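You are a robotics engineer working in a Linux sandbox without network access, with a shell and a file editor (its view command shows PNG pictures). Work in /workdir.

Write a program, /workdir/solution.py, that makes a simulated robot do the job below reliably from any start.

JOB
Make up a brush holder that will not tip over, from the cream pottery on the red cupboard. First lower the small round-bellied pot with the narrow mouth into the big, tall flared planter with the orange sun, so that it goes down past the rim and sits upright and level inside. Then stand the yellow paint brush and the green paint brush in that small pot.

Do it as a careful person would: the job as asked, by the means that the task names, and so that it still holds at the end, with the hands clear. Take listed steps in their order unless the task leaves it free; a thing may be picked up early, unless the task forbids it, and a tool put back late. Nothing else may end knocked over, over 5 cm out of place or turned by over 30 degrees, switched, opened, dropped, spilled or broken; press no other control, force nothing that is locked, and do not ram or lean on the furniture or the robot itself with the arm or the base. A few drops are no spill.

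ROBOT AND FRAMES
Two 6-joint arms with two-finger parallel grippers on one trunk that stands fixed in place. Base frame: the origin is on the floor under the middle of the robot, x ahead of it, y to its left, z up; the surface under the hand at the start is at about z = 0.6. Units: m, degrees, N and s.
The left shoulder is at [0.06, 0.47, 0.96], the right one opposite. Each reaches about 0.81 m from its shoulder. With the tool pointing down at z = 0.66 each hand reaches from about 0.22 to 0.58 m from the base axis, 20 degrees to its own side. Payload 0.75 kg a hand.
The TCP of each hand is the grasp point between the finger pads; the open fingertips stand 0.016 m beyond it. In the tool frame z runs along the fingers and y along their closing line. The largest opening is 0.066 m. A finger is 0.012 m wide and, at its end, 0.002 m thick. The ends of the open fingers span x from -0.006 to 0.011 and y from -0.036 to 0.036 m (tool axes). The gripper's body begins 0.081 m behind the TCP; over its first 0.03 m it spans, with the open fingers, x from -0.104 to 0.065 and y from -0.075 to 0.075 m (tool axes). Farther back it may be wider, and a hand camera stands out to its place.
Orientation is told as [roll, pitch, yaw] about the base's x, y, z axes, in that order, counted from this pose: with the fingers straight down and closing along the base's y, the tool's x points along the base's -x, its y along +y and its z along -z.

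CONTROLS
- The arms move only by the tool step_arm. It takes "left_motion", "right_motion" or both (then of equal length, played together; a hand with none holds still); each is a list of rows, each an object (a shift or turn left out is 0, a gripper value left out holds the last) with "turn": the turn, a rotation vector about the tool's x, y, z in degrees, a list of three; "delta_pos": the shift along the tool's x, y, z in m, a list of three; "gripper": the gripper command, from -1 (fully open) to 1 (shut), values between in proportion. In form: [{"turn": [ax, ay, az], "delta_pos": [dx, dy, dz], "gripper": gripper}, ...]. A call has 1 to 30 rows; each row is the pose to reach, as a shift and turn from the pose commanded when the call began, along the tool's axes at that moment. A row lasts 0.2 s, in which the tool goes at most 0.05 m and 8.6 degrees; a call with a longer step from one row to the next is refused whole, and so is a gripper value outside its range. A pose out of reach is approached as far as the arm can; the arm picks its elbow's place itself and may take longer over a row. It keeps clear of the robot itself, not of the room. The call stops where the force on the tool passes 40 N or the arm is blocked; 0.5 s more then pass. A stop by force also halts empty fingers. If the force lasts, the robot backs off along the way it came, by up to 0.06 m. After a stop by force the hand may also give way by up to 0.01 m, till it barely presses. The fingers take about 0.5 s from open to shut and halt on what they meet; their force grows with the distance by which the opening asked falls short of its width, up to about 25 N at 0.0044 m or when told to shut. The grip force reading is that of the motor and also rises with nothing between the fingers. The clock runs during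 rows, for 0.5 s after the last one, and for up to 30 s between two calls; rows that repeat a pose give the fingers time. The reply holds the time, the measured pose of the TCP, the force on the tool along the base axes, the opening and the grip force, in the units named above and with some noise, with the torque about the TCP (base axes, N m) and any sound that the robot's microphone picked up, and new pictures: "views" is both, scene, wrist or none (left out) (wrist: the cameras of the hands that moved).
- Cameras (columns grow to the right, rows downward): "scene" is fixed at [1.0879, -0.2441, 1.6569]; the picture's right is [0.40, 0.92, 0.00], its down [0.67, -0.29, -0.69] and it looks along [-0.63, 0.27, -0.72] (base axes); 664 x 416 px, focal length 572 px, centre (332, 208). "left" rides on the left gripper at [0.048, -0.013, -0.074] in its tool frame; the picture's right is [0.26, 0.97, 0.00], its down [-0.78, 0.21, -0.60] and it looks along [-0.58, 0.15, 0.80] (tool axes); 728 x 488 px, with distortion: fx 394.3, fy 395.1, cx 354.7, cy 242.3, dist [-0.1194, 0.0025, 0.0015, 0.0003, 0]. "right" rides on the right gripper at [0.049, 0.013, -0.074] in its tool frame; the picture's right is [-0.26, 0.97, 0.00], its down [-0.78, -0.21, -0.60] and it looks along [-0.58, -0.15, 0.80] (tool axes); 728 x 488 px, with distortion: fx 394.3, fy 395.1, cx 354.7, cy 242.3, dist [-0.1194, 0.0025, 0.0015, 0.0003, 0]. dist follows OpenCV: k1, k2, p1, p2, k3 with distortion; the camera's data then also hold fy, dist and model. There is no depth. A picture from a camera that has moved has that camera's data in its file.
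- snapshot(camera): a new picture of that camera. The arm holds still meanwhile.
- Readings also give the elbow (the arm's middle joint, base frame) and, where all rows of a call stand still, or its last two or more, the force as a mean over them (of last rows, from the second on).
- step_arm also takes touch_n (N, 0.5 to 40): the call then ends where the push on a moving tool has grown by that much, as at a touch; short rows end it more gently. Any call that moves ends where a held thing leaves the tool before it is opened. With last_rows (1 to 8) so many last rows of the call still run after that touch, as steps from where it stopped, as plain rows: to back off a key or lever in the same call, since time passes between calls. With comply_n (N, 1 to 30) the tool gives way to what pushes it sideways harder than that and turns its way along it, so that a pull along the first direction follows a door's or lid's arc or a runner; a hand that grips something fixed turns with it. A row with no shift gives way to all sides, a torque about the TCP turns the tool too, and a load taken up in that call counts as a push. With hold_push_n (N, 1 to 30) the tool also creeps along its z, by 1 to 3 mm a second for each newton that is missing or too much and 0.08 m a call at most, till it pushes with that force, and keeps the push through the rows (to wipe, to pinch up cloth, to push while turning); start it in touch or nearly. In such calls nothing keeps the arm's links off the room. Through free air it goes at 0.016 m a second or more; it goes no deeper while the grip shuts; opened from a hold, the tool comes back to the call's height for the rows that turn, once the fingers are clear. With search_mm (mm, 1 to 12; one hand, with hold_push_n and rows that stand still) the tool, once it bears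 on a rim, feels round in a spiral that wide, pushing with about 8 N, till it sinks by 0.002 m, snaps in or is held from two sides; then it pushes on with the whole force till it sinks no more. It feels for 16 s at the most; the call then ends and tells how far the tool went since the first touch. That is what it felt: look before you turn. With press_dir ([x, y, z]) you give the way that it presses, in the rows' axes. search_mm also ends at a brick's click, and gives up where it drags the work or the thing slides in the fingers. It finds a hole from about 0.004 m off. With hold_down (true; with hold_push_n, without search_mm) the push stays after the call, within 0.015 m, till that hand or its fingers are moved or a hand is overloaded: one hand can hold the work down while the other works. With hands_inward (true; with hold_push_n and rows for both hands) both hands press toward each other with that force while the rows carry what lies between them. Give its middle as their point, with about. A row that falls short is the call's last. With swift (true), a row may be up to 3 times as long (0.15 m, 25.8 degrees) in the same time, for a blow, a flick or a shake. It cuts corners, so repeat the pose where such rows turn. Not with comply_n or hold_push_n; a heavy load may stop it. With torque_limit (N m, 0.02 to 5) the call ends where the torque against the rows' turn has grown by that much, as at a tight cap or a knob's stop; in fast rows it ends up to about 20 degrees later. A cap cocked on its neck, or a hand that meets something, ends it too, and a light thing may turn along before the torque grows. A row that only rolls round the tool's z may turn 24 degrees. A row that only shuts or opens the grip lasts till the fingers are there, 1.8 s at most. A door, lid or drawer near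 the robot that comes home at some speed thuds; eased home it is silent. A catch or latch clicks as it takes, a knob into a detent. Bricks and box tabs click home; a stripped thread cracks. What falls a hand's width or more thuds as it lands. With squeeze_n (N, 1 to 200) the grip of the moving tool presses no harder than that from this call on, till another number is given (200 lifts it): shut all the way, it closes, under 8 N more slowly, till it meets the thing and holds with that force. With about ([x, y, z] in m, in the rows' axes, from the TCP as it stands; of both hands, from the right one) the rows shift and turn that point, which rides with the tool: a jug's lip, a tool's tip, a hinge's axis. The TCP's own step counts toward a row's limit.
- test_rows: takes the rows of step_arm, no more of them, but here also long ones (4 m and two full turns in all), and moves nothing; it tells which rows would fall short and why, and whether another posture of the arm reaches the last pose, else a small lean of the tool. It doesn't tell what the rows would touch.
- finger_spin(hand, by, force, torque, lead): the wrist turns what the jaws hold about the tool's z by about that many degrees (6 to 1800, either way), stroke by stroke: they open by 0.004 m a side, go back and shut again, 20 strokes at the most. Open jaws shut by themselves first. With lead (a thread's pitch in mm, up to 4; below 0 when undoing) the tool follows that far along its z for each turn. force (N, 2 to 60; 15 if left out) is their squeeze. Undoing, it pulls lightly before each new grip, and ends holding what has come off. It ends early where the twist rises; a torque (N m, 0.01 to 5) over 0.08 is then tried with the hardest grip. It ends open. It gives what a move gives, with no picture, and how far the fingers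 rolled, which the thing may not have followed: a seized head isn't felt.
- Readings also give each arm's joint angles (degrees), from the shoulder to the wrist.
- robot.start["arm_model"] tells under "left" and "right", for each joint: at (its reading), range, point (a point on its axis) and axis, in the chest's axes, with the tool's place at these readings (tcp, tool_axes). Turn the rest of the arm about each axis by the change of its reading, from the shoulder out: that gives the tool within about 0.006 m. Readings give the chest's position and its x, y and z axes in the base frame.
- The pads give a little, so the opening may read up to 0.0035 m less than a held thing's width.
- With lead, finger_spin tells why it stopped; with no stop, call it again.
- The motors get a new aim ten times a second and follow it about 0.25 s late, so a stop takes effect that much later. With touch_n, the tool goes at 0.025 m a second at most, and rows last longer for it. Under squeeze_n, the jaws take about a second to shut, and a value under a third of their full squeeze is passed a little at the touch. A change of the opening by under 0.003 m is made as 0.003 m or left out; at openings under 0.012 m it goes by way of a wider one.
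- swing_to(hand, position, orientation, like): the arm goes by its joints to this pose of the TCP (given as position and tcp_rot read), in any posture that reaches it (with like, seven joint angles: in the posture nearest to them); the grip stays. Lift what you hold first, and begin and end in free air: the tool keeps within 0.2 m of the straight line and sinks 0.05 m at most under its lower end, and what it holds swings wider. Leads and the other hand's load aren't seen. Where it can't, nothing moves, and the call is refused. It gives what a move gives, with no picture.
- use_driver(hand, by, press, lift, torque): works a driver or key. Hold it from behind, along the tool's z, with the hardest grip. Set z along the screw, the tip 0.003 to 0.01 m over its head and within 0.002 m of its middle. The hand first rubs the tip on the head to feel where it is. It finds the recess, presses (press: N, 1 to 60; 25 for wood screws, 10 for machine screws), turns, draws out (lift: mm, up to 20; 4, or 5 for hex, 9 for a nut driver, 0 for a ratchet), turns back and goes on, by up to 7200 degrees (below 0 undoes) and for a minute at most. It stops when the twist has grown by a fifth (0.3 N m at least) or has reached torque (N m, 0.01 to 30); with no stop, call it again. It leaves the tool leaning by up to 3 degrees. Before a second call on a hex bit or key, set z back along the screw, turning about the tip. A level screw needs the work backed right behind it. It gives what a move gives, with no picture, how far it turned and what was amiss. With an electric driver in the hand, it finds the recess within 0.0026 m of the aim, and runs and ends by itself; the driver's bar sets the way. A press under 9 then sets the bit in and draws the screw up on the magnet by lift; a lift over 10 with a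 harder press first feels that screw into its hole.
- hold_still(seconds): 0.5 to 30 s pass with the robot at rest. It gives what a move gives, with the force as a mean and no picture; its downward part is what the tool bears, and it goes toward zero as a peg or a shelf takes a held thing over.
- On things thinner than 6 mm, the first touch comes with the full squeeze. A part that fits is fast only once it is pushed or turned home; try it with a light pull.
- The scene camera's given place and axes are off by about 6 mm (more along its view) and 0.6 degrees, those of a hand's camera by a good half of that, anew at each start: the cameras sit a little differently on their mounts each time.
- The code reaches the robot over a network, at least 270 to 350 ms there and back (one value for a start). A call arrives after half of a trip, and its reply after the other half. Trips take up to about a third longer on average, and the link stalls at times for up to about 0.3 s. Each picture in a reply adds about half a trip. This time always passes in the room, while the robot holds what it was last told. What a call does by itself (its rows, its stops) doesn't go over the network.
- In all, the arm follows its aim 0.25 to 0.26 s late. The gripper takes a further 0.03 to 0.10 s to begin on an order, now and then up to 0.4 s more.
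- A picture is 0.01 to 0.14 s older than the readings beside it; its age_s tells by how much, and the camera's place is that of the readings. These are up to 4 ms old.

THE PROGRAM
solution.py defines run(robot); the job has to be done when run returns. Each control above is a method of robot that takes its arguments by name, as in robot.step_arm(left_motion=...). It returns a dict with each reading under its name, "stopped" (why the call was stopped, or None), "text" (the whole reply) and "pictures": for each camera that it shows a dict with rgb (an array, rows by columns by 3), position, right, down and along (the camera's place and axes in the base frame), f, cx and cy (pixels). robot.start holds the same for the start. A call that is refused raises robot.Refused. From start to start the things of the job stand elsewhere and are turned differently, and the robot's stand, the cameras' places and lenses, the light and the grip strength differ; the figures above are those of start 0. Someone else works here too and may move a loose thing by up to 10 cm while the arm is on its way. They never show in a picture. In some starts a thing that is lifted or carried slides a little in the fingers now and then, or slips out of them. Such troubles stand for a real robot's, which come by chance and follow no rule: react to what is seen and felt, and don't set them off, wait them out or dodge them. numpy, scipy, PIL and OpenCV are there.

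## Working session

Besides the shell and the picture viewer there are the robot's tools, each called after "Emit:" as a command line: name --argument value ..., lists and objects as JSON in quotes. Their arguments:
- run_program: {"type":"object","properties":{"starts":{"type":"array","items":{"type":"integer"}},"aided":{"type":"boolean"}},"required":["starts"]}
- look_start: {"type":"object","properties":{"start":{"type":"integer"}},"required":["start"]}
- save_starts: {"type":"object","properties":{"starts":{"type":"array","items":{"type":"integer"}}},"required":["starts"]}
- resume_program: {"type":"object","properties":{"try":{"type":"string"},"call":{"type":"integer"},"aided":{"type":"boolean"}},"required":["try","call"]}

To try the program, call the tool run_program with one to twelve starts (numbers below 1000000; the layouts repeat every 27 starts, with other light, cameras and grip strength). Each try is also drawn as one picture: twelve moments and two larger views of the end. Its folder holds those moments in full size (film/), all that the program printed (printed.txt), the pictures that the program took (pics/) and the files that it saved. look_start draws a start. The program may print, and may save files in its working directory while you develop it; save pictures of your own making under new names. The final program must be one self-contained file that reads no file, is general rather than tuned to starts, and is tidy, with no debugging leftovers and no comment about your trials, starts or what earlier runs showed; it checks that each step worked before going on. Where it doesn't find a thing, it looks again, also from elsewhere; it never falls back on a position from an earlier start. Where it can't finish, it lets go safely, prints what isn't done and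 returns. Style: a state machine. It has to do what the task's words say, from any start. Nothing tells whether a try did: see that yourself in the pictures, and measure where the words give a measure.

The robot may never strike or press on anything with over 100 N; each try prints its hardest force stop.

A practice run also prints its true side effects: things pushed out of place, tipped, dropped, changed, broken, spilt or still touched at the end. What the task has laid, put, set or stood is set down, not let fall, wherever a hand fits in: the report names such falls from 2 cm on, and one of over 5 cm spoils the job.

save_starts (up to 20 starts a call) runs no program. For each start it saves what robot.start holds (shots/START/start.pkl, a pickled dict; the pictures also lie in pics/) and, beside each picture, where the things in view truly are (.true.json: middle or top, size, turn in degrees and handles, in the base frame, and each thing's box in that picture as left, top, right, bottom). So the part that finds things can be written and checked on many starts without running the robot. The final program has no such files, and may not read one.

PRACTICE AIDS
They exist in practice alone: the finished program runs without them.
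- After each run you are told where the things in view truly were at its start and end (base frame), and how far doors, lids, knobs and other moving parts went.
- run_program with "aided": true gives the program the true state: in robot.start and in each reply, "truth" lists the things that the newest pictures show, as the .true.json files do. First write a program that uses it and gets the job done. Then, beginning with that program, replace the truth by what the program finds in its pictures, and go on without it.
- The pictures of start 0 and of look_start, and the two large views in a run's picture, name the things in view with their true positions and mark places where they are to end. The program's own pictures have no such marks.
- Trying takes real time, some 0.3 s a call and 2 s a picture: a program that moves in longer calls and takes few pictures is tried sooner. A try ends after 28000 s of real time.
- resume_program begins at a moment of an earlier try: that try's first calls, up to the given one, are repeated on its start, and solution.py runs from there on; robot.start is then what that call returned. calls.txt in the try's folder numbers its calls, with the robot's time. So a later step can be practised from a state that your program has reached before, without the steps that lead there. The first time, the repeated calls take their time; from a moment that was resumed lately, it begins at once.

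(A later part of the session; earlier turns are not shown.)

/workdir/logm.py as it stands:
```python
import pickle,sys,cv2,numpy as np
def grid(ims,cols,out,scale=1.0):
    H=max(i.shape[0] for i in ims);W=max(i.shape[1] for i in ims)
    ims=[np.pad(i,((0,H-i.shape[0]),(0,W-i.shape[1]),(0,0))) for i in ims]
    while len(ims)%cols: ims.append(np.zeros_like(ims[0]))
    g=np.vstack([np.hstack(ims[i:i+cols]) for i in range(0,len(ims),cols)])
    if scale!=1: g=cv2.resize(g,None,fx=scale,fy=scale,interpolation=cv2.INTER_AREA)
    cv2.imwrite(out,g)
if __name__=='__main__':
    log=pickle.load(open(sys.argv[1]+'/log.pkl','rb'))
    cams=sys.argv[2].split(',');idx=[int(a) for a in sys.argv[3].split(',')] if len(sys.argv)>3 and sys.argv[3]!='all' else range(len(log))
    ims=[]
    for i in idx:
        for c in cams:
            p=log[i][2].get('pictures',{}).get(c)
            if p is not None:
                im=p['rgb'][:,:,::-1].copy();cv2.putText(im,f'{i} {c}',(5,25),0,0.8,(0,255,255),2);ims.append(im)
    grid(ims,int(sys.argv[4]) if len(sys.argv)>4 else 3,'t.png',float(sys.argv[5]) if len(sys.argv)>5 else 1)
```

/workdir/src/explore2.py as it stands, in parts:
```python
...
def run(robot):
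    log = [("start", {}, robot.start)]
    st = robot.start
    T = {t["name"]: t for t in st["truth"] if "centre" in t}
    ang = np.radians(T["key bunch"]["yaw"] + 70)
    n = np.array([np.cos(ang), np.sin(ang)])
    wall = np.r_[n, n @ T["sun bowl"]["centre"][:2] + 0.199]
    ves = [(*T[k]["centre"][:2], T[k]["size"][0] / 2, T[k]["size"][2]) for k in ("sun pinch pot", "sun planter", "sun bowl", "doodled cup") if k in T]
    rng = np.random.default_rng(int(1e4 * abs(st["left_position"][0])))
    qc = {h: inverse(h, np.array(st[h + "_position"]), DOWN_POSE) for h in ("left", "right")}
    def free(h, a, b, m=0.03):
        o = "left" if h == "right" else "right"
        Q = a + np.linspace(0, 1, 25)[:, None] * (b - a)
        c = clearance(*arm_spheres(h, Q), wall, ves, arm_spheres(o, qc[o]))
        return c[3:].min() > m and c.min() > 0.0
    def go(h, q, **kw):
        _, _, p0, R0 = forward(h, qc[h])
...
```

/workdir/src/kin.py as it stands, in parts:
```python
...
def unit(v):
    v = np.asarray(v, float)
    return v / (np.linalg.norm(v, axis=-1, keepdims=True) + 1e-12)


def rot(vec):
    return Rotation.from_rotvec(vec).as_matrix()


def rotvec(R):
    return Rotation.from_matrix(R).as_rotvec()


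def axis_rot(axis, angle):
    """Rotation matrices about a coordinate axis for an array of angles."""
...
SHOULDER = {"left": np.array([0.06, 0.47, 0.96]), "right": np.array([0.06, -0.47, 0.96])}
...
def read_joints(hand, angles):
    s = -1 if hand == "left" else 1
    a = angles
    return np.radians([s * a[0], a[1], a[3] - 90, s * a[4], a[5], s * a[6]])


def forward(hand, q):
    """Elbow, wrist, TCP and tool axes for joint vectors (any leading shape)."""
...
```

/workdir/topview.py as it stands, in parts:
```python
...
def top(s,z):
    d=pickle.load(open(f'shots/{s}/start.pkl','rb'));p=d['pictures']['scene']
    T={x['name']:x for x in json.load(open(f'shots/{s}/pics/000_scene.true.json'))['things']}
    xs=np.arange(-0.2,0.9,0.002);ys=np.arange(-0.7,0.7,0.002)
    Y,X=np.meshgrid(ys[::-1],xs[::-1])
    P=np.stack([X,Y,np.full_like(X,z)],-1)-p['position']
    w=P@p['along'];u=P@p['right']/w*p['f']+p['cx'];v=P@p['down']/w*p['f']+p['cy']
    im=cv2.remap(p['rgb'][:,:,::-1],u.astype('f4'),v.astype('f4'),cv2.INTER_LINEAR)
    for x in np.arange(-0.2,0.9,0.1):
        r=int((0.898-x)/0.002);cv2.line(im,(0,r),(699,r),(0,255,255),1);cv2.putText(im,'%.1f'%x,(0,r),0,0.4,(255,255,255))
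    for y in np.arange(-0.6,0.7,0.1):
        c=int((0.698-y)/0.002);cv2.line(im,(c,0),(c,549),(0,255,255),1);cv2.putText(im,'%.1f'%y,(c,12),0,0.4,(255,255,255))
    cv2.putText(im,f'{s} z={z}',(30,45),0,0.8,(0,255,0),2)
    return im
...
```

Emit:
run_program --starts '[4,7,3]' --aided true

```text
start 4: the program crashed; ended at 4 s after 2 calls; force stops 0; side effects: none; picture: runs/004_start4/film.png
truly, at the start (base frame, m): sun pinch pot middle [0.449, 0.086, 0.641], turned -53.0 degrees; sun planter top [0.365, 0.205, 0.607], turned -53.0 degrees; paint brush middle [0.378, -0.076, 0.604], turned 153.0 degrees; paint brush middle [0.483, 0.268, 0.604], turned 140.0 degrees; envelope pack middle [0.499, 0.389, 1.024], turned -45.0 degrees; voucher stand middle [0.554, 0.451, 1.105], turned -45.0 degrees; saucer middle [0.654, 0.287, 1.03], turned -53.0 degrees; striped mug middle [0.403, 0.53, 1.051], turned -45.0 degrees; cream bud vase middle [0.654, 0.287, 1.078], turned -53.0 degrees; sun planter middle [0.365, 0.205, 0.657], turned -53.0 degrees; sun bowl middle [0.555, -0.019, 0.636], turned -65.0 degrees; candle holder middle [0.735, 0.205, 1.039], turned -45.0 degrees; doodled cup middle [0.623, -0.169, 0.635], turned -53.0 degrees; key bunch middle [0.183, 0.234, 0.61], turned -25.0 degrees; rota sheet middle [0.174, 0.227, 0.601], its own corners [[0.059, 0.292, 0.601], [0.08, 0.134, 0.6], [0.288, 0.161, 0.605], [0.267, 0.32, 0.6]], 100% lying open
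truly, at the end (base frame, m): sun pinch pot middle [0.449, 0.086, 0.641], turned -53.0 degrees; sun planter top [0.365, 0.205, 0.607], turned -53.0 degrees; paint brush middle [0.378, -0.076, 0.604], turned 153.0 degrees; sun cup top [0.449, 0.086, 0.607], turned -53.0 degrees; paint brush middle [0.483, 0.268, 0.604], turned 140.0 degrees; envelope pack middle [0.499, 0.389, 1.024], turned -45.0 degrees; voucher stand middle [0.554, 0.451, 1.105], turned -45.0 degrees; saucer middle [0.654, 0.287, 1.03], turned -53.0 degrees; striped mug middle [0.403, 0.53, 1.051], turned -45.0 degrees; cream bud vase middle [0.654, 0.287, 1.078], turned -53.0 degrees; sun planter middle [0.365, 0.205, 0.657], turned -53.0 degrees; candle holder middle [0.735, 0.205, 1.039], turned -45.0 degrees; key bunch middle [0.183, 0.234, 0.61], turned -25.0 degrees; rota sheet middle [0.174, 0.227, 0.601], its own corners [[0.059, 0.292, 0.601], [0.08, 0.134, 0.6], [0.288, 0.161, 0.605], [0.267, 0.32, 0.6]], 100% lying open
right 3.7 [ 10. -30.  40.   0.  80.  10.] [-0.1  1.2 -1.8  0.5  1.5 -0.4] None
Traceback (most recent call last):
  File "solution.py", line 170, in run
    go(h, q, views="wrist")
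    ~~^^^^^^^^^^^^^^^^^^^^^
  File "solution.py", line 143, in go
    out = robot.step_arm(**{h + "_motion": rows}, **(kw if i + 30 >= len(Q) else {}))
Refused: row 7 steps farther than a row can; nothing moved

start 7: the program ran to its end; ended at 237 s after 82 calls; force stops 0; side effects: none; picture: runs/004_start7/film.png
truly, at the start (base frame, m): sun pinch pot middle [0.378, -0.057, 0.641], turned -98.0 degrees; sun planter top [0.505, 0.166, 0.607], turned -55.0 degrees; paint brush middle [0.261, -0.123, 0.604], turned -94.0 degrees; sun cup top [0.378, -0.057, 0.607], turned -98.0 degrees; paint brush middle [0.513, -0.164, 0.604], turned -109.0 degrees; envelope pack middle [0.628, 0.122, 1.024], turned -90.0 degrees; sun planter middle [0.505, 0.166, 0.657], turned -55.0 degrees; saucer middle [0.665, -0.059, 1.03], turned -98.0 degrees; sun bowl middle [0.379, -0.206, 0.636], turned -110.0 degrees; voucher stand middle [0.711, 0.127, 1.105], turned -90.0 degrees; doodled cup middle [0.32, -0.36, 0.635], turned -98.0 degrees; key bunch middle [0.295, 0.236, 0.61], turned -70.0 degrees; rota sheet middle [0.283, 0.237, 0.601], its own corners [[0.249, 0.365, 0.601], [0.152, 0.238, 0.6], [0.318, 0.11, 0.605], [0.415, 0.237, 0.6]], 100% lying open
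truly, at the end (base frame, m): sun pinch pot middle [0.438, -0.046, 0.641], turned -100.0 degrees; sun planter top [0.505, 0.166, 0.607], turned -55.0 degrees; paint brush middle [0.261, -0.123, 0.604], turned -94.0 degrees; sun cup top [0.438, -0.046, 0.607], turned -100.0 degrees; paint brush middle [0.513, -0.164, 0.604], turned -109.0 degrees; doodled cup middle [0.32, -0.36, 0.635], turned -98.0 degrees; key bunch middle [0.295, 0.236, 0.61], turned -70.0 degrees
2  89.1 -58.4] [-0.   1.4 -0.8  0.   1.  -0.1] None
right 134.9 [ 41.9  24.8  29.7  30.8  22.7 -46.8] [-0.   1.  -0.3 -1.5  0.9  1. ] None
right 145.5 [ 43.4  39.7  -9.5  20.2  37.6 161. ] [-0.1 -0.1  0.  -0.5  0.6  0.3] None
right 147.3 [ 43.1  40.2  -9.9  20.2  37.6 161. ] [ 0.2 -0.2  0.2 -0.5  0.6  0.2] None
right 149.0 [ 43.   41.3 -11.2  21.   37.  160.3] [ 0.1 -0.1 -0.  -0.8  1.   0.7] None
right 150.6 [ 42.3  42.1 -12.9  18.7  34.9 158.9] [ 0.1 -0.  -0.3 -0.5  1.1  0.7] None
right 161.2 [ 31.3  14.5  28.4  23.7  52.1 -55.3] [ 0.1  1.2 -0.5 -0.4  0.5  0.3] None
right 165.2 [  31.8   39.6   -6.8   17.    57.4 -119.5] [-0.1 -0.4  0.5 -0.3  0.4  0.3] None
right 167.1 [  32.    39.7   -7.1   16.9   57.6 -119.5] [-0.1 -0.4  0.3 -0.2  0.3  0.3] None
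right 168.8 [  32.    38.7   -6.2   16.    57.6 -119.6] [-0.1  0.6 -0.6  0.1  0.5  0.1] None
right 170.5 [  32.2   39.4   -7.2   16.2   60.4 -116.8] [-0.  -0.1  0.3 -0.2  0.3 -0. ] None
right 183.0 [ 68.9  58.4 -29.1 -25.1  58.4 149.4] [-0.2 -0.5  0.9 -0.   0.4 -0.4] None
right 186.9 [ 35.4  45.2 -15.6  20.9  73.2  88.3] [-0.   1.7  0.2 -0.3 -0.3 -0.1] None
right 188.7 [ 35.6  45.3 -15.8  20.8  73.3  88.3] [-0.2  1.5  0.4 -0.1 -0.3 -0.1] None
right 190.4 [ 36.   45.9 -16.9  20.   73.4  87.4] [-0.1  0.9  0.3 -0.   0.5  0.5] None
right 192.1 [ 34.4  48.2 -14.9  17.5  72.6  85.1] [ 0.2 -0.2 -1.  -0.1  1.1  0.4] None
right 198.2 [ 63.5  41.9   1.5 -31.8  57.9 -35.9] [-0.2  1.7 -0.3  0.   0.7 -0.1] None
right 202.6 [ 38.8  16.1  41.5  42.6  31.2 -47.6] [ 0.4  1.1 -0.6 -1.2  0.6  1.5] None
right 204.5 [ 38.6  15.7  41.6  42.8  30.9 -47.2] [ 0.3  1.  -0.5 -1.1  0.6  1.2] None
right 206.1 [ 38.8  14.7  42.7  42.3  31.6 -48. ] [-0.2  1.2 -0.9 -0.7  0.6  0.6] None
right 207.8 [ 40.5  16.2  42.6  40.4  30.2 -46.7] [-0.2 -0.3 -0.6 -1.2  1.1  0.8] None
right 213.3 [  24.2   44.2   -0.7   46.    46.4 -151. ] [ 0.1 -0.5  0.2 -0.8  0.2  0.9] None
right 221.7 [ 53.2  55.8 -36.6   7.   93.7   1.4] [-0.2 -0.3  0.3 -0.   0.3 -0.4] None
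right 223.5 [ 53.4  55.7 -36.5   7.3  93.2   1.6] [-0.2 -0.1  0.1 -0.3  0.9 -0.4] None
right 225.3 [ 53.1  55.9 -36.7   6.5  93.3   2.5] [ 0.1 -0.   0.2 -0.1  0.6 -0.1] None
right 226.9 [ 50.4  57.5 -39.6   7.8  95.7   1.7] [ 0.2  0.   0.  -0.3  0.3  0.2] None
right 230.0 [52.3 30.2  4.2 21.9 53.2 43.3] [-0.1  1.9 -1.2 -0.7  1.3  0.5] None
right 232.4 [52.3 13.   4.2 21.9 53.2 43.3] [ 0.1  1.8 -1.  -0.7  1.1  0.8] None
right 236.3 [ 10. -30.  40.   0.  80.  10.] [-0.3  0.4 -0.9  0.2  0.9 -0.4] None

start 3: the program crashed; ended at 179 s after 66 calls; force stops 0; side effects: none; picture: runs/004_start3/film.png
truly, at the start (base frame, m): sun pinch pot middle [0.409, -0.231, 0.641], turned -104.0 degrees; sun planter top [0.464, -0.052, 0.607], turned -67.0 degrees; paint brush middle [0.237, -0.264, 0.604], turned -96.0 degrees; paint brush middle [0.518, -0.356, 0.604], turned 90.0 degrees; sun bowl middle [0.379, -0.406, 0.636], turned -110.0 degrees; key bunch middle [0.295, 0.036, 0.61], turned -70.0 degrees; sun planter middle [0.464, -0.052, 0.657], turned -67.0 degrees; envelope pack middle [0.628, -0.078, 1.024], turned -90.0 degrees; rota sheet middle [0.283, 0.037, 0.601], its own corners [[0.249, 0.165, 0.601], [0.152, 0.038, 0.6], [0.318, -0.09, 0.605], [0.415, 0.037, 0.6]], 100% lying open; doodled cup middle [0.32, -0.56, 0.635], turned -98.0 degrees; saucer middle [0.665, -0.259, 1.03], turned -98.0 degrees; cream bud vase middle [0.665, -0.259, 1.078], turned -98.0 degrees; striped mug middle [0.66, 0.09, 1.051], turned -90.0 degrees; voucher stand middle [0.711, -0.073, 1.105], turned -90.0 degrees
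truly, at the end (base frame, m): sun pinch pot middle [0.409, -0.231, 0.641], turned -104.0 degrees; sun planter top [0.464, -0.052, 0.607], turned -67.0 degrees; paint brush middle [0.237, -0.264, 0.604], turned -96.0 degrees; sun cup top [0.409, -0.231, 0.607], turned -104.0 degrees; paint brush middle [0.518, -0.356, 0.604], turned 90.0 degrees; sun planter middle [0.464, -0.052, 0.657], turned -67.0 degrees; envelope pack middle [0.628, -0.078, 1.024], turned -90.0 degrees; key bunch middle [0.295, 0.036, 0.61], turned -70.0 degrees; rota sheet middle [0.283, 0.037, 0.601], its own corners [[0.249, 0.165, 0.601], [0.152, 0.038, 0.6], [0.318, -0.09, 0.605], [0.415, 0.037, 0.6]], 100% lying open; saucer middle [0.665, -0.259, 1.03], turned -98.0 degrees; striped mug middle [0.66, 0.09, 1.051], turned -90.0 degrees; voucher stand middle [0.711, -0.073, 1.105], turned -90.0 degrees; cream bud vase middle [0.665, -0.259, 1.078], turned -98.0 degrees; sun bowl middle [0.379, -0.406, 0.636], turned -110.0 degrees
 58.1 47.1] [-0.2  1.8 -0.5 -0.3  0.6 -0.4] None
right 123.2 [ 44.8  44.9 -16.1  12.   80.5  79.5] [ 0.1 -0.1  0.4 -0.4  0.  -0.3] None
right 125.0 [ 44.3  45.2 -15.9  12.3  80.1  79.7] [ 0.2  0.1  0.  -0.4  0.5 -0.1] None
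right 126.7 [ 43.5  45.8 -16.8  13.6  81.1  80.4] [ 0.2 -0.1  0.2 -0.4  0.1  0.1] None
right 128.3 [ 41.4  47.5 -18.1  14.3  79.2  81.4] [ 0.2 -0.   0.3 -0.4  0.5 -0.3] None
right 134.0 [ 23.5   1.7  49.7   8.5  35.4 -31.1] [ 0.2  1.5 -0.9 -0.2  1.   0.5] None
right 138.2 [  1.4  14.6  44.6  33.6  33.9 -99.6] [ 0.5 -0.6  0.2 -0.3  0.5  0.8] None
right 140.1 [  1.6  14.5  44.3  33.9  33.5 -99.7] [ 0.2 -0.4  0.3 -0.5  0.4  0.4] None
right 141.7 [  2.3  15.8  44.9  34.   34.3 -99.7] [ 0.1 -0.3 -0.2 -0.3 -0.   0.3] None
right 143.4 [  2.1  13.1  43.2  36.5  31.6 -97.9] [ 0.3  1.1  0.2 -0.8  0.9  0.7] None
right 146.8 [ 41.7  20.2  26.2  12.1  27.8 -41.8] [-0.2 -0.2  0.5 -0.1  0.6 -0.1] None
right 155.3 [ -2.9  15.4  28.   32.3  40.1 117. ] [ 0.3  1.7 -0.5 -0.1  0.3 -0.1] None
right 157.1 [ -2.9  15.2  28.2  32.4  40.6 117.2] [ 0.2  1.5 -0.2  0.  -0.2 -0.3] None
right 158.8 [ -1.6  15.1  27.5  33.3  40.  117.1] [ 0.1  1.5  0.2 -0.7  0.5  0.4] None
right 160.5 [ -3.4  15.4  28.9  30.3  40.2 116. ] [ 0.1  1.1 -0.5  0.2  0.4 -0.1] None
right 163.7 [31.4 34.3 19.3 23.9 31.  69.1] [ 0.  -0.4  0.5 -0.1  0.2  0.1] None
right 168.4 [ 28.2  26.8  29.4 -16.2  32.7 148.9] [ 0.4  1.7 -0.6  0.1  0.1 -0.2] None
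right 170.2 [ 28.6  26.8  29.5 -16.7  32.3 149. ] [ 0.   1.6 -0.4  0.1  0.4 -0.2] None
right 171.9 [ 27.6  26.5  30.3 -16.   31.7 149.9] [ 0.3  1.6 -0.5 -0.2  0.6  0.2] None
right 173.5 [ 29.7  28.4  32.  -17.5  32.4 149. ] [-0.1 -0.3 -0.5  0.1  0.  -0.2] None
right 178.8 [33.9 32.6  5.4 61.9 41.3 49.6] [-0.2 -0.   0.5 -0.4 -0.1  0.2] None
Traceback (most recent call last):
  File "solution.py", line 170, in run
    go(h, q, views="wrist")
    ~~^^^^^^^^^^^^^^^^^^^^^
  File "solution.py", line 143, in go
    out = robot.step_arm(**{h + "_motion": rows}, **(kw if i + 30 >= len(Q) else {}))
Refused: row 1 steps farther than a row can; nothing moved
```

```bash
cd /workdir
cat > /tmp/t.py <<'E'
import sys;sys.path.insert(0,'/workdir/src');sys.path.insert(0,'/workdir')
from kin import *
import pickle,cv2
np.set_printoptions(suppress=True,linewidth=200,precision=2)
def jac(h,q):
    e=1e-5;_,_,p,R=forward(h,q);J=np.zeros((6,6))
    for i in range(6):
        d=np.zeros(6);d[i]=e;_,_,p2,R2=forward(h,q+d);J[:3,i]=(p2-p)/e;J[3:,i]=rotvec(R2@R.T)/e
    return J
def U(h,q):
    e,w,p,R=forward(h,q);S=SHOULDER[h]
    return 9.81*(0.79*(S+0.67*(e-S))[2]+0.32*(e+0.35*(w-e))[2]+0.41*(e+0.8*(w-e))[2]+0.115*(w+0.045*R[:,2])[2]+0.25*(w+0.045*R[:,2])[2]+0.59*(w+0.10*R[:,2]-0.02*R[:,0])[2])
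def grav(h,q):
    return np.array([-(U(h,q+1e-5*np.eye(6)[i])-U(h,q))/1e-5 for i in range(6)])
img=np.full((4*260,6*320,3),255,'u1');row=0
for run in('004_start7','004_start3'):
    log=pickle.load(open(f'runs/{run}/log.pkl','rb'))
    for h in('left','right'):
        prev=None;D=[]
        for n,qc,o in log:
            if n!=h:continue
            q=read_joints(h,o[h+'_joint angles'])
            if prev is not None:
                tau=jac(h,q).T@np.r_[o[h+'_mean force'],o[h+'_moment']]
                D.append(np.stack([np.degrees(q-qc),np.degrees(q-prev),grav(h,q),tau]))
            prev=q
        D=np.array(D);print(run,h)
        for j in range(6):
            e,mv,g,tau=D[:,:,j].T
            A=np.c_[e,g];k=np.linalg.lstsq(A,tau,rcond=None)[0]
            out=f'  j{j} tau={k[0]:.2f}*e+{k[1]:.2f}*g (res {np.std(A@k-tau):.2f}) g {g.min():.1f}..{g.max():.1f}'
            for sg in(1,-1):
                m=mv*sg>0.4;A=np.c_[np.ones(m.sum()),g[m]] if j in(1,2,3,4) else np.ones((m.sum(),1))
                c=np.linalg.lstsq(A,e[m],rcond=None)[0];out+=f' | dir{sg}: {c} sd {np.std(A@c-e[m]):.2f}'
            print(out)
            x0=j*320;y0=row*260+170
            cv2.line(img,(x0,y0),(x0+300,y0),(0,0,0));gm=max(abs(g).max(),.01)
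            for a,b,c in zip(e,mv,g):
                cv2.circle(img,(int(x0+150+140*c/gm),int(y0-a*50)),2 if abs(b)<4 else 4,(0,0,255) if b>0.15 else (255,0,0) if b<-0.15 else (0,160,0),-1)
        row+=1
cv2.imwrite('t.png',img)
E
python3 /tmp/t.py
```

```text
004_start7 left
  j0 tau=1.29*e+0.00*g (res 0.93) g -0.0..-0.0 | dir1: [-0.05] sd 0.15 | dir-1: [0.15] sd 0.10
  j1 tau=0.63*e+0.07*g (res 1.65) g 2.1..10.2 | dir1: [-2.26  0.24] sd 0.83 | dir-1: [-0.29  0.23] sd 0.22
  j2 tau=5.09*e+0.53*g (res 3.76) g 3.0..4.2 | dir1: [-0.19 -0.16] sd 0.32 | dir-1: [ 4.17 -1.15] sd 0.33
  j3 tau=-0.10*e+1.75*g (res 0.23) g -0.3..0.3 | dir1: [0.16 1.35] sd 0.34 | dir-1: [0.16 2.59] sd 0.47
  j4 tau=1.72*e+-11.19*g (res 2.66) g -0.2..0.3 | dir1: [0.79 0.8 ] sd 0.22 | dir-1: [0.57 2.92] sd 0.20
  j5 tau=0.01*e+0.11*g (res 0.07) g -0.0..0.0 | dir1: [-0.26] sd 0.68 | dir-1: [0.26] sd 0.34
004_start7 right
  j0 tau=0.43*e+0.00*g (res 0.85) g -0.0..-0.0 | dir1: [-0.14] sd 0.10 | dir-1: [0.11] sd 0.18
  j1 tau=-0.19*e+0.13*g (res 1.23) g 2.1..9.9 | dir1: [ 0.03 -0.03] sd 0.23 | dir-1: [-0.1   0.23] sd 0.22
  j2 tau=6.58*e+0.71*g (res 3.02) g 2.4..4.2 | dir1: [-0.03 -0.19] sd 0.38 | dir-1: [ 1.1  -0.26] sd 0.29
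  j3 tau=-0.26*e+1.26*g (res 0.32) g -0.3..0.3 | dir1: [-0.77 -0.42] sd 0.40 | dir-1: [-0.13  0.68] sd 0.30
  j4 tau=0.72*e+-5.23*g (res 3.00) g -0.2..0.3 | dir1: [0.55 1.77] sd 0.18 | dir-1: [0.81 0.95] sd 0.29
  j5 tau=0.01*e+-0.10*g (res 0.05) g -0.0..0.1 | dir1: [0.12] sd 0.44 | dir-1: [0.37] sd 0.46
004_start3 left
  j0 tau=1.61*e+0.00*g (res 1.07) g -0.0..-0.0 | dir1: [-0.16] sd 0.10 | dir-1: [0.13] sd 0.07
  j1 tau=1.01*e+0.00*g (res 1.60) g 2.1..10.4 | dir1: [-12.79   1.23] sd 0.14 | dir-1: [0.18 0.15] sd 0.29
  j2 tau=3.15*e+0.06*g (res 2.93) g 3.0..4.3 | dir1: [ 1.1  -0.43] sd 0.24 | dir-1: [ 5.48 -1.45] sd 0.48
  j3 tau=0.13*e+0.29*g (res 0.27) g -0.4..0.3 | dir1: [-0.42  1.1 ] sd 0.16 | dir-1: [-0.13  1.04] sd 0.36
  j4 tau=-0.18*e+-3.65*g (res 2.33) g -0.1..0.5 | dir1: [ 0.94 -0.63] sd 0.25 | dir-1: [0.9  1.42] sd 0.23
  j5 tau=-0.01*e+-0.71*g (res 0.06) g -0.0..0.1 | dir1: [0.2] sd 0.61 | dir-1: [0.46] sd 0.36
004_start3 right
  j0 tau=1.36*e+0.00*g (res 0.60) g -0.0..-0.0 | dir1: [-0.11] sd 0.13 | dir-1: [0.26] sd 0.11
  j1 tau=0.69*e+0.02*g (res 1.05) g 4.3..9.0 | dir1: [-1.03  0.11] sd 0.12 | dir-1: [0.55 0.17] sd 0.18
  j2 tau=7.01*e+0.54*g (res 1.91) g 2.0..3.5 | dir1: [-0.81  0.12] sd 0.17 | dir-1: [ 0.52 -0.09] sd 0.22
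  j3 tau=0.74*e+0.12*g (res 0.22) g -0.3..0.2 | dir1: [-0.31  0.63] sd 0.17 | dir-1: [-0.    0.29] sd 0.12
  j4 tau=0.09*e+-5.02*g (res 2.11) g -0.3..0.3 | dir1: [0.13 0.2 ] sd 0.14 | dir-1: [0.59 0.27] sd 0.22
  j5 tau=-0.07*e+1.76*g (res 0.07) g -0.0..0.0 | dir1: [-0.03] sd 0.32 | dir-1: [0.14] sd 0.30
```

View /workdir/t.png

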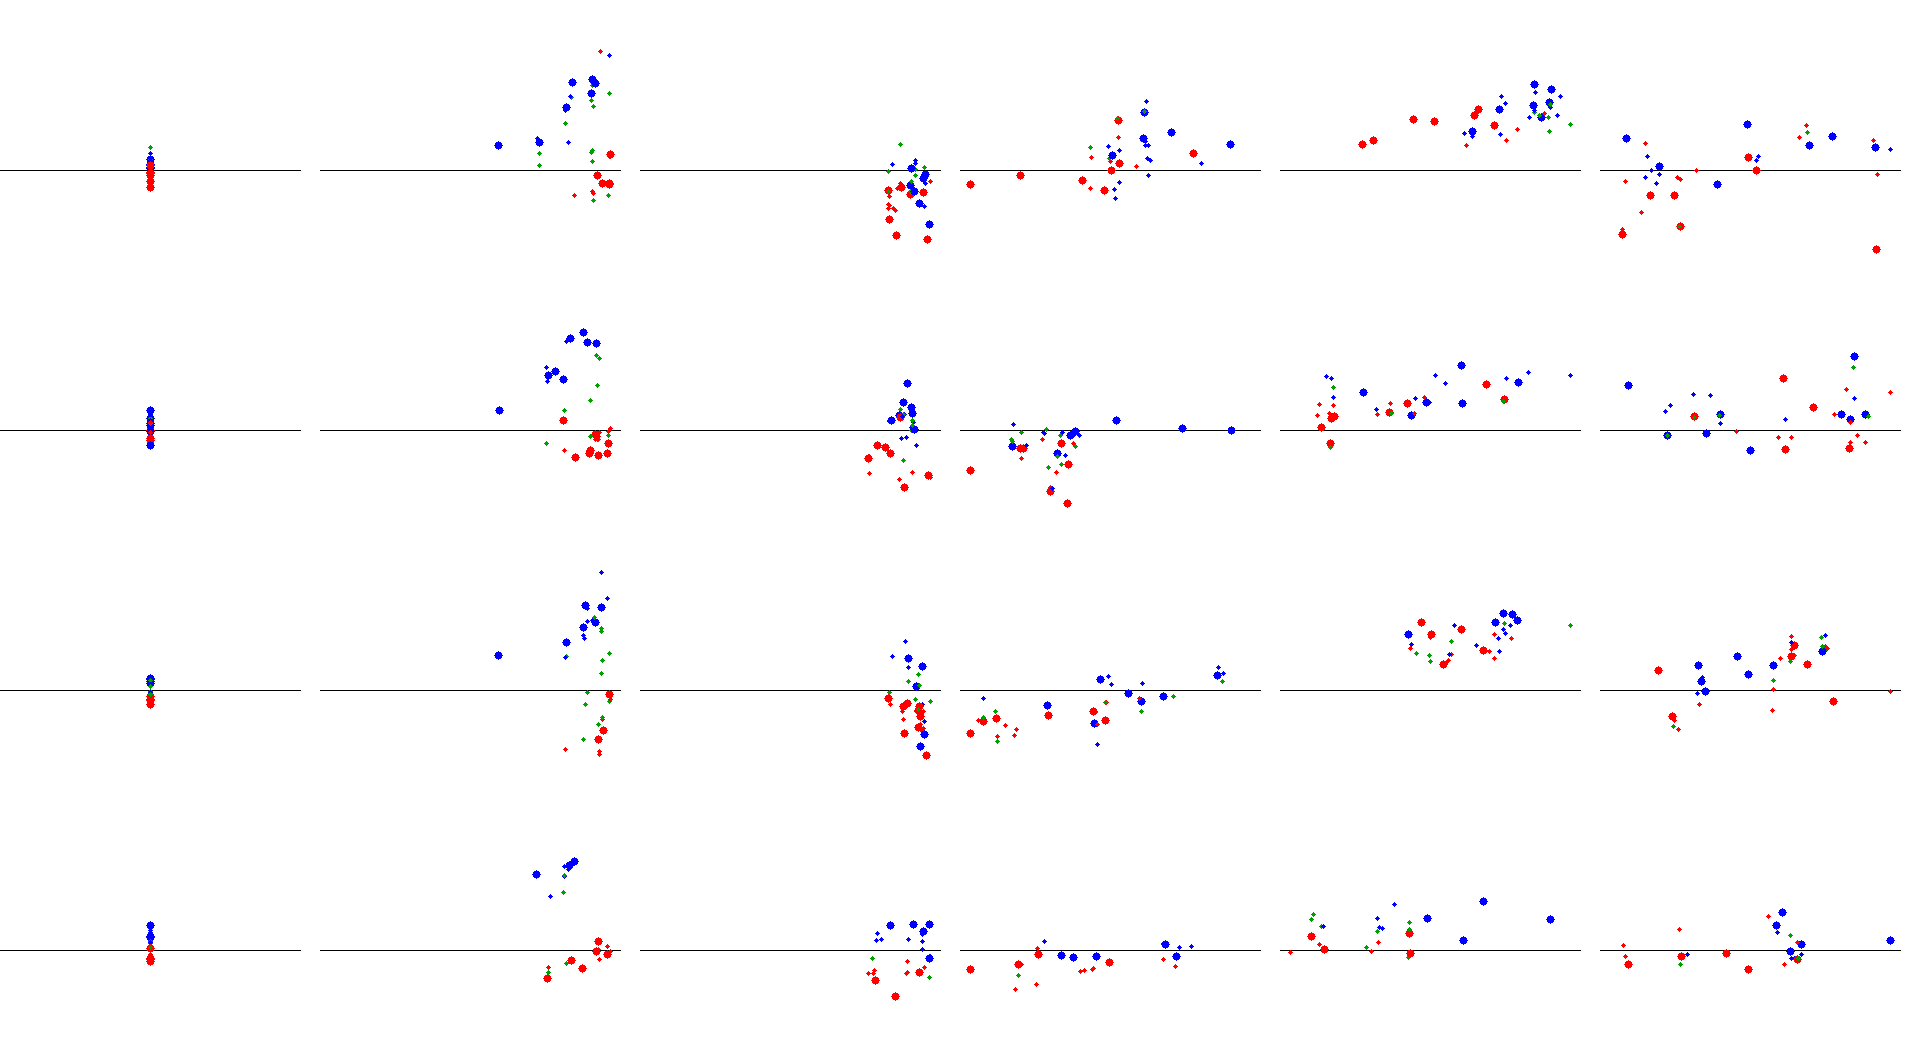

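```bash
cd /workdir
cat > fitshape.py <<'E'
import sys;sys.path.insert(0,'/workdir/src')
from kin import *
import pickle,cv2,json,glob
from scipy.ndimage import map_coordinates
np.set_printoptions(suppress=True,linewidth=200,precision=2)
NAMES={'pot':'sun pinch pot','planter':'sun planter','bowl':'sun bowl','cup':'doodled cup'}
T=np.array([0,.05,.12,.22,.35,.5,.65,.8,.92,.98,1.0]);NA=48;TH=np.arange(NA)*2*np.pi/NA
FB=np.stack([f(k*TH) for k in(1,2,3,4) for f in(np.cos,np.sin)],1)
INIT={'pot':(.079,[0,.005,.015,.03,.045,.06,.072,.08],[.026,.033,.041,.046,.046,.043,.039,.035]),
'planter':(.108,[0,.01,.03,.06,.09,.108],[.043,.049,.055,.061,.067,.070]),
'bowl':(.068,[0,.005,.02,.04,.068],[.028,.037,.051,.060,.064]),'cup':(.066,[0,.01,.066],[.028,.033,.043])}
K=len(T);NP=K+1+24
def init(n):
    h,z,r=INIT[n];return np.r_[np.interp(T*h,z,r),h,np.zeros(24)]
def mesh(w):
    r=w[:K,None]*(1+(FB@w[K+1:K+9])[None]*(1-T[:,None])+(FB@w[K+9:K+17])[None]*T[:,None])
    z=w[K]*T[:,None]+T[:,None]**2*(FB@w[K+17:K+25])[None]
    return np.stack([r*np.cos(TH),r*np.sin(TH),z],-1).reshape(-1,3)
class Pic:
    def __init__(s,c,objs,kind,tag,extra=None):
        s.rgb=c['rgb'];s.p0=np.array(c['position']);s.R0=np.stack([c['right'],c['down'],c['along']],1)
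        u,_,v=np.linalg.svd(s.R0);s.R0=u@v
        s.f=np.array([c['f'],c.get('fy',c['f'])]);s.c=np.array([c['cx'],c['cy']])+OFF;s.k=c.get('dist',np.zeros(5))
        s.e=np.zeros(6);s.objs=objs;s.kind=kind;s.tag=tag;s.extra=extra
    def pose(s,e=None):
        e=s.e if e is None else e
        return s.p0+s.R0@e[:3],s.R0@rot(e[3:])
    def norm(s,P,e=None):
        p,R=s.pose(e);d=(P-p)@R;return d[...,:2]/np.maximum(d[...,2:],1e-3)
    def pix(s,x):
        r2=np.minimum((x*x).sum(-1,keepdims=True),2.4);k=s.k;X,Y=x[...,:1],x[...,1:]
        t=np.concatenate([2*k[2]*X*Y+k[3]*(r2+2*X*X),k[2]*(r2+2*Y*Y)+2*k[3]*X*Y],-1)
        return (x*(1+k[0]*r2+k[1]*r2*r2)+t)*s.f+s.c
    def maps(s):
        a=cv2.GaussianBlur(s.rgb.astype('f4'),(0,0),0.7);R,G,B=a[...,0],a[...,1],a[...,2]
        red=(R>28)&(R>1.8*G)&(R>1.6*B)&(G-B<0.12*R)
        cream=(G>35)&(G>0.28*R)&(G-B>0.03*G)&(G<1.15*R)
        return G,red.astype('f4'),cream.astype('f4')
OFF=-0.5
def world(M,o): return M@axis_rot(2,o[2]).T+[o[0],o[1],0.6]
def contour(pic,W,step=5):
    x=pic.norm(W);idx=cv2.convexHull(x.astype('f4'),returnPoints=False)[:,0]
    a,b=idx,np.roll(idx,-1);L=np.linalg.norm(x[b]-x[a],axis=1)*pic.f[0];cs=np.r_[0,np.cumsum(L)]
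    n=int(np.clip(cs[-1]/step,24,140));t=(np.arange(n)+.5)/n*cs[-1];i=np.searchsorted(cs,t)-1;f=((t-cs[i])/L[i])[:,None]
    X=W[a[i]]*(1-f)+W[b[i]]*f;u=pic.pix(pic.norm(X));d=np.roll(u,-1,0)-np.roll(u,1,0);nn=unit(np.c_[d[:,1],-d[:,0]])
    if ((u-u.mean(0))*nn).sum()<0:nn=-nn
    ok=(pic.norm(X)**2).sum(1)<1.7
    return a[i][ok],b[i][ok],f[ok],u[ok],nn[ok],x[idx]
def samp(m,u): return map_coordinates(m,[u[...,1],u[...,0]],order=1,cval=0)
def measure(pic,SH,L):
    G,red,cream=pic.maps();out=[];C={n:contour(pic,world(mesh(SH[n]),o)) for n,o in pic.objs.items()}
    for n,(a,b,f,u,nn,h) in C.items():
        if len(a)==0: continue
        s=np.arange(-L-5,L+5.1,.5);U=u[:,None]+s[None,:,None]*nn[:,None]
        g=samp(G,U);r=samp(red,U);c=samp(cream,U);m=len(s)
        gr=(g[:,8:m-12]-g[:,12:m-8]);sc=gr*r[:,17:m-3]*c[:,5:m-15]*r[:,20:m]
        j=sc.argmax(1);I=np.arange(len(j));ok=(sc[I,j]>14)&(j>0)&(j<sc.shape[1]-1);j=np.clip(j,1,sc.shape[1]-2)
        l,cc,rr=gr[I,j-1],gr[I,j],gr[I,j+1];d=s[j+10]+.5*np.clip(.5*(l-rr)/np.minimum(l-2*cc+rr,-1e-3),-1,1)
        x=pic.norm(world(mesh(SH[n]),pic.objs[n]));x=x[a]*(1-f)+x[b]*f
        for n2,c2 in C.items():
            if n2!=n: ok&=np.array([cv2.pointPolygonTest(c2[5].astype('f4'),(float(p[0]),float(p[1])),True)*pic.f[0]<-L*.7 for p in x])
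        if ok.any(): out.append((n,a[ok],b[ok],f[ok],(u+d[:,None]*nn)[ok],nn[ok]))
    return out
def resid(pic,ms,MS,e=None):
    o=[]
    for n,a,b,f,u,nn in ms:
        M=MS[n];X=world(M[a]*(1-f)+M[b]*f,pic.objs[n]);o.append(((pic.pix(pic.norm(X,e))-u)*nn).sum(1))
    return np.concatenate(o) if o else np.zeros(0)
def coarse(pic,SH):
    G,red,cream=pic.maps();red=cv2.GaussianBlur(red,(0,0),3);cream=cv2.GaussianBlur(cream,(0,0),3);I=[];O=[]
    for n,o in pic.objs.items():
        W=world(mesh(SH[n]),o);a,b,f,u,nn,h=contour(pic,W,12);x=pic.norm(W[a]*(1-f)+W[b]*f);I.append(x-nn*7/pic.f);O.append(x+nn*7/pic.f)
    g=np.radians(np.arange(-7,7.1,1));Rs=rot(np.stack(np.meshgrid(g,g,g),-1).reshape(-1,3))
    def S(m,x):
        d=np.c_[x,np.ones(len(x))]@Rs;return samp(m,pic.pix(d[...,:2]/d[...,2:]))
    I=np.vstack(I);O=np.vstack(O);sc=(S(cream,I)*S(red,O)).sum(1)
    pic.e[3:]=rotvec(Rs[sc.argmax()]);return sc.max()
def prior(pic): return np.r_[[.006]*3,[.012]*3] if pic.kind=='scene' else np.r_[[.015]*3,[.08]*3]
def jac_e(pic,ms,MS,r): return np.stack([(resid(pic,ms,MS,pic.e+1e-5*d)-r)/1e-5 for d in np.eye(6)],1)
def track(pic,SH,Ls):
    MS={n:mesh(w) for n,w in SH.items()}
    for L in Ls:
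        ms=measure(pic,SH,L)
        if not ms:return 0,9
        for _ in range(3):
            r=resid(pic,ms,MS);J=jac_e(pic,ms,MS,r);w=1/(1+(r/(L/4))**2)/1.5**2;P=1/prior(pic)**2
            H=J.T@(J*w[:,None])+np.diag(P);pic.e-=np.linalg.solve(H,J.T@(w*r)+P*pic.e)
    pic.cov=np.linalg.inv(H)
    return len(r),np.median(abs(r))
def truth(things):
    t={x['name']:x for x in things if 'centre' in x}
    return {n:np.r_[t[k]['centre'][:2],np.radians(t[k]['yaw'])] for n,k in NAMES.items() if k in t}
def alltruth(s):
    th=[]
    for c in('scene','left','right'): th+=json.load(open(f'shots/{s}/pics/000_{c}.true.json'))['things']
    return truth(th)
def load(runs):
    pics=[]
    for run in runs:
        s=int(run.split('start')[1]);log=pickle.load(open(f'runs/{run}/log.pkl','rb'));objs=alltruth(s%27)
        for i,(n,_,o) in enumerate(log):
            for h in('left','right'):
                if h in o.get('pictures',{}) and h+'_position' in o:
                    pics.append(Pic(o['pictures'][h],dict(objs),h,(run,i),{k:v for k,v in o.items() if k!='pictures'}))
    return pics
def draw(pic,SH):
    im=pic.rgb[:,:,::-1].copy()
    for n,o in pic.objs.items():
        W=world(mesh(SH[n]),o);u=contour(pic,W)[3]
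        for p in u:cv2.circle(im,(int(round(p[0])),int(round(p[1]))),1,(0,255,0),-1)
        x=pic.norm(W[-NA:])
        for p in pic.pix(x[(x*x).sum(1)<1.7]):cv2.circle(im,(int(round(p[0])),int(round(p[1]))),1,(255,0,255),-1)
    return im
def fit(pics,SH,L):
    names=list(SH);N=NP*len(names);H=np.zeros((N,N));g=np.zeros(N);MS={n:mesh(w) for n,w in SH.items()};keep=[];allr=[]
    DM={n:np.stack([(mesh(SH[n]+1e-5*d)-MS[n])/1e-5 for d in np.eye(NP)],-1) for n in names}
    for pic in pics:
        ms=measure(pic,SH,L)
        if not ms:continue
        r=resid(pic,ms,MS);Je=jac_e(pic,ms,MS,r);Js=np.zeros((len(r),N));i=0
        for n,a,b,f,u,nn in ms:
            X=world(MS[n][a]*(1-f)+MS[n][b]*f,pic.objs[n]);u0=pic.pix(pic.norm(X))
            G=np.stack([((pic.pix(pic.norm(X+1e-5*d))-u0)*nn).sum(1)/1e-5 for d in np.eye(3)],1)@axis_rot(2,pic.objs[n][2])
            D=DM[n][a]*(1-f[...,None])+DM[n][b]*f[...,None];k=names.index(n)*NP
            Js[i:i+len(a),k:k+NP]=np.einsum('ni,nip->np',G,D);i+=len(a)
        w=1/(1+(r/(L/4))**2)/1.5**2;P=1/prior(pic)**2;A=Je.T@(Je*w[:,None])+np.diag(P);B=Je.T@(Js*w[:,None]);ge=Je.T@(w*r)+P*pic.e
        Ai=np.linalg.inv(A);H+=Js.T@(Js*w[:,None])-B.T@Ai@B;g+=Js.T@(w*r)-B.T@Ai@ge;keep.append((pic,Ai,B,ge));allr.append(r)
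    SZ={'pot':(.096,.091,.082),'planter':(.144,.137,.113),'bowl':(.132,.126,.071),'cup':(.088,.084,.069)}
    for j,n in enumerate(names):
        sl=slice(j*NP,(j+1)*NP);P=1/np.r_[[.005]*K,.005,[.02]*16,[.004]*8]**2
        H[sl,sl]+=np.diag(P);g[sl]+=P*(SH[n]-init(n))
        for i in range(1,K-3):
            d=np.zeros(NP);d[i-1]=1/(T[i]-T[i-1]);d[i+1]=1/(T[i+1]-T[i]);d[i]=-d[i-1]-d[i+1];d/=0.004 if i>2 else 0.02;H[sl,sl]+=np.outer(d,d);g[sl]+=d*(d@SH[n])
        M=MS[n]
        for ax in range(3):
            a,b=M[:,ax].argmax(),M[:,ax].argmin();d=(DM[n][a,ax]-DM[n][b,ax])/2e-4;H[sl,sl]+=np.outer(d,d);g[sl]+=d*(M[a,ax]-M[b,ax]-SZ[n][ax])/2e-4
    d=-np.linalg.solve(H,g)
    for j,n in enumerate(names):SH[n]=SH[n]+d[j*NP:(j+1)*NP]
    for pic,Ai,B,ge in keep:pic.e-=Ai@(ge+B@d)
    r=np.concatenate(allr);return len(r),np.median(abs(r)),np.mean(r)
if __name__=='__main__':
    SH={n:init(n) for n in NAMES};pics=load(['003_start0','004_start7','004_start3'])
    for p in pics:
        sc=coarse(p,SH)
        if p.tag[0]=='004_start7':
            e=p.e.copy();old=p.objs['pot'];p.objs['pot']=np.r_[0.438,-0.046,np.radians(-100)];p.e[:]=0
            if coarse(p,SH)<sc:p.objs['pot']=old;p.e=e
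    for s in range(40):
        d=pickle.load(open(f'shots/{s}/start.pkl','rb'));pics.append(Pic(d['pictures']['scene'],alltruth(s),'scene',(s,0)))
    res=[track(p,SH,(14,10,8,6)) for p in pics];pics=[p for p,r in zip(pics,res) if r[0]>50 and r[1]<2.5];print(len(res),len(pics))
    for L in(8,8,6,6,4,4,4,3,3,3):print(fit(pics,SH,L))
    for n in SH:print(n,SH[n][:K+1]*1000,'\n ',SH[n][K+1:K+9]*100,SH[n][K+9:K+17]*100,SH[n][K+17:]*1000)
    for p in pics:p.q=track(p,SH,(4,3))
    pickle.dump((SH,[(p.tag,p.kind,p.e,p.cov,p.q,p.objs) for p in pics]),open('shape.pkl','wb'))
    from logm import grid
    grid([draw(p,SH) for p in pics[3:80:13]],3,'t.png',0.9)
E
time python3 fitshape.py
```

```text
114 112
(15764, np.float64(0.9489675369111186), np.float64(-0.7058918350420716))
(16441, np.float64(0.4281772226094499), np.float64(-0.11208428023527378))
(16558, np.float64(0.3077615126966737), np.float64(-0.0016239640417391257))
(16574, np.float64(0.28673686832188755), np.float64(-0.02664933425481256))
(16615, np.float64(0.2902181446550976), np.float64(-0.004276629589765986))
(16618, np.float64(0.28343433141702856), np.float64(-0.05595362824233285))
(16602, np.float64(0.2874112725256873), np.float64(-0.05639716205375001))
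(16592, np.float64(0.28085125982753173), np.float64(-0.06797226517162745))
(16564, np.float64(0.29468181729315734), np.float64(-0.078216985573312))
(16558, np.float64(0.2834437042474541), np.float64(-0.07921690510816141))
pot [30.07 33.66 38.33 42.58 45.88 47.33 47.16 45.08 41.9  36.29 38.95 79.61] 
  [-2.8  -2.19  1.63  0.47 -0.65  1.91 -0.89  0.28] [-2.17 -0.15 -0.28  2.79  2.15  0.76 -0.18  0.14] [-0.6  -0.19 -0.62  0.49 -1.41  1.35  0.2  -0.23]
planter [ 50.04  50.92  52.98  54.93  57.46  60.36  63.27  66.18  68.51  69.64  71.07 109.65] 
  [ 1.21  0.19  0.04 -0.45  0.51  0.22  0.09  0.1 ] [-0.66  0.6   2.97  0.03 -0.95 -2.64 -0.76  0.26] [ 1.36 -0.47  1.85 -0.18 -2.97 -2.04  0.35 -0.23]
bowl [33.58 37.05 41.57 46.56 52.51 57.92 61.37 63.55 64.88 63.81 65.13 67.89] 
  [-2.76  3.   -2.32  0.9  -0.4   1.38  1.48  0.26] [-3.15 -0.63  2.08  2.94  2.09  0.2  -0.59  0.06] [ 0.11  0.31 -0.72  0.2  -1.5  -1.35  0.44  0.04]
cup [31.86 32.15 32.73 33.86 35.35 37.08 38.81 40.55 41.94 43.7  43.39 65.7 ] 
  [-3.86 -0.09  2.08 -1.02 -0.95  0.04  0.13 -0.34] [-5.36  0.62  2.26 -3.32  1.41  1.07 -2.07 -0.57] [-1.24  0.2  -1.56 -0.47 -1.6   0.22  1.22  0.34]
real	0m29.595s
user	0m39.819s
sys	0m1.267s
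```

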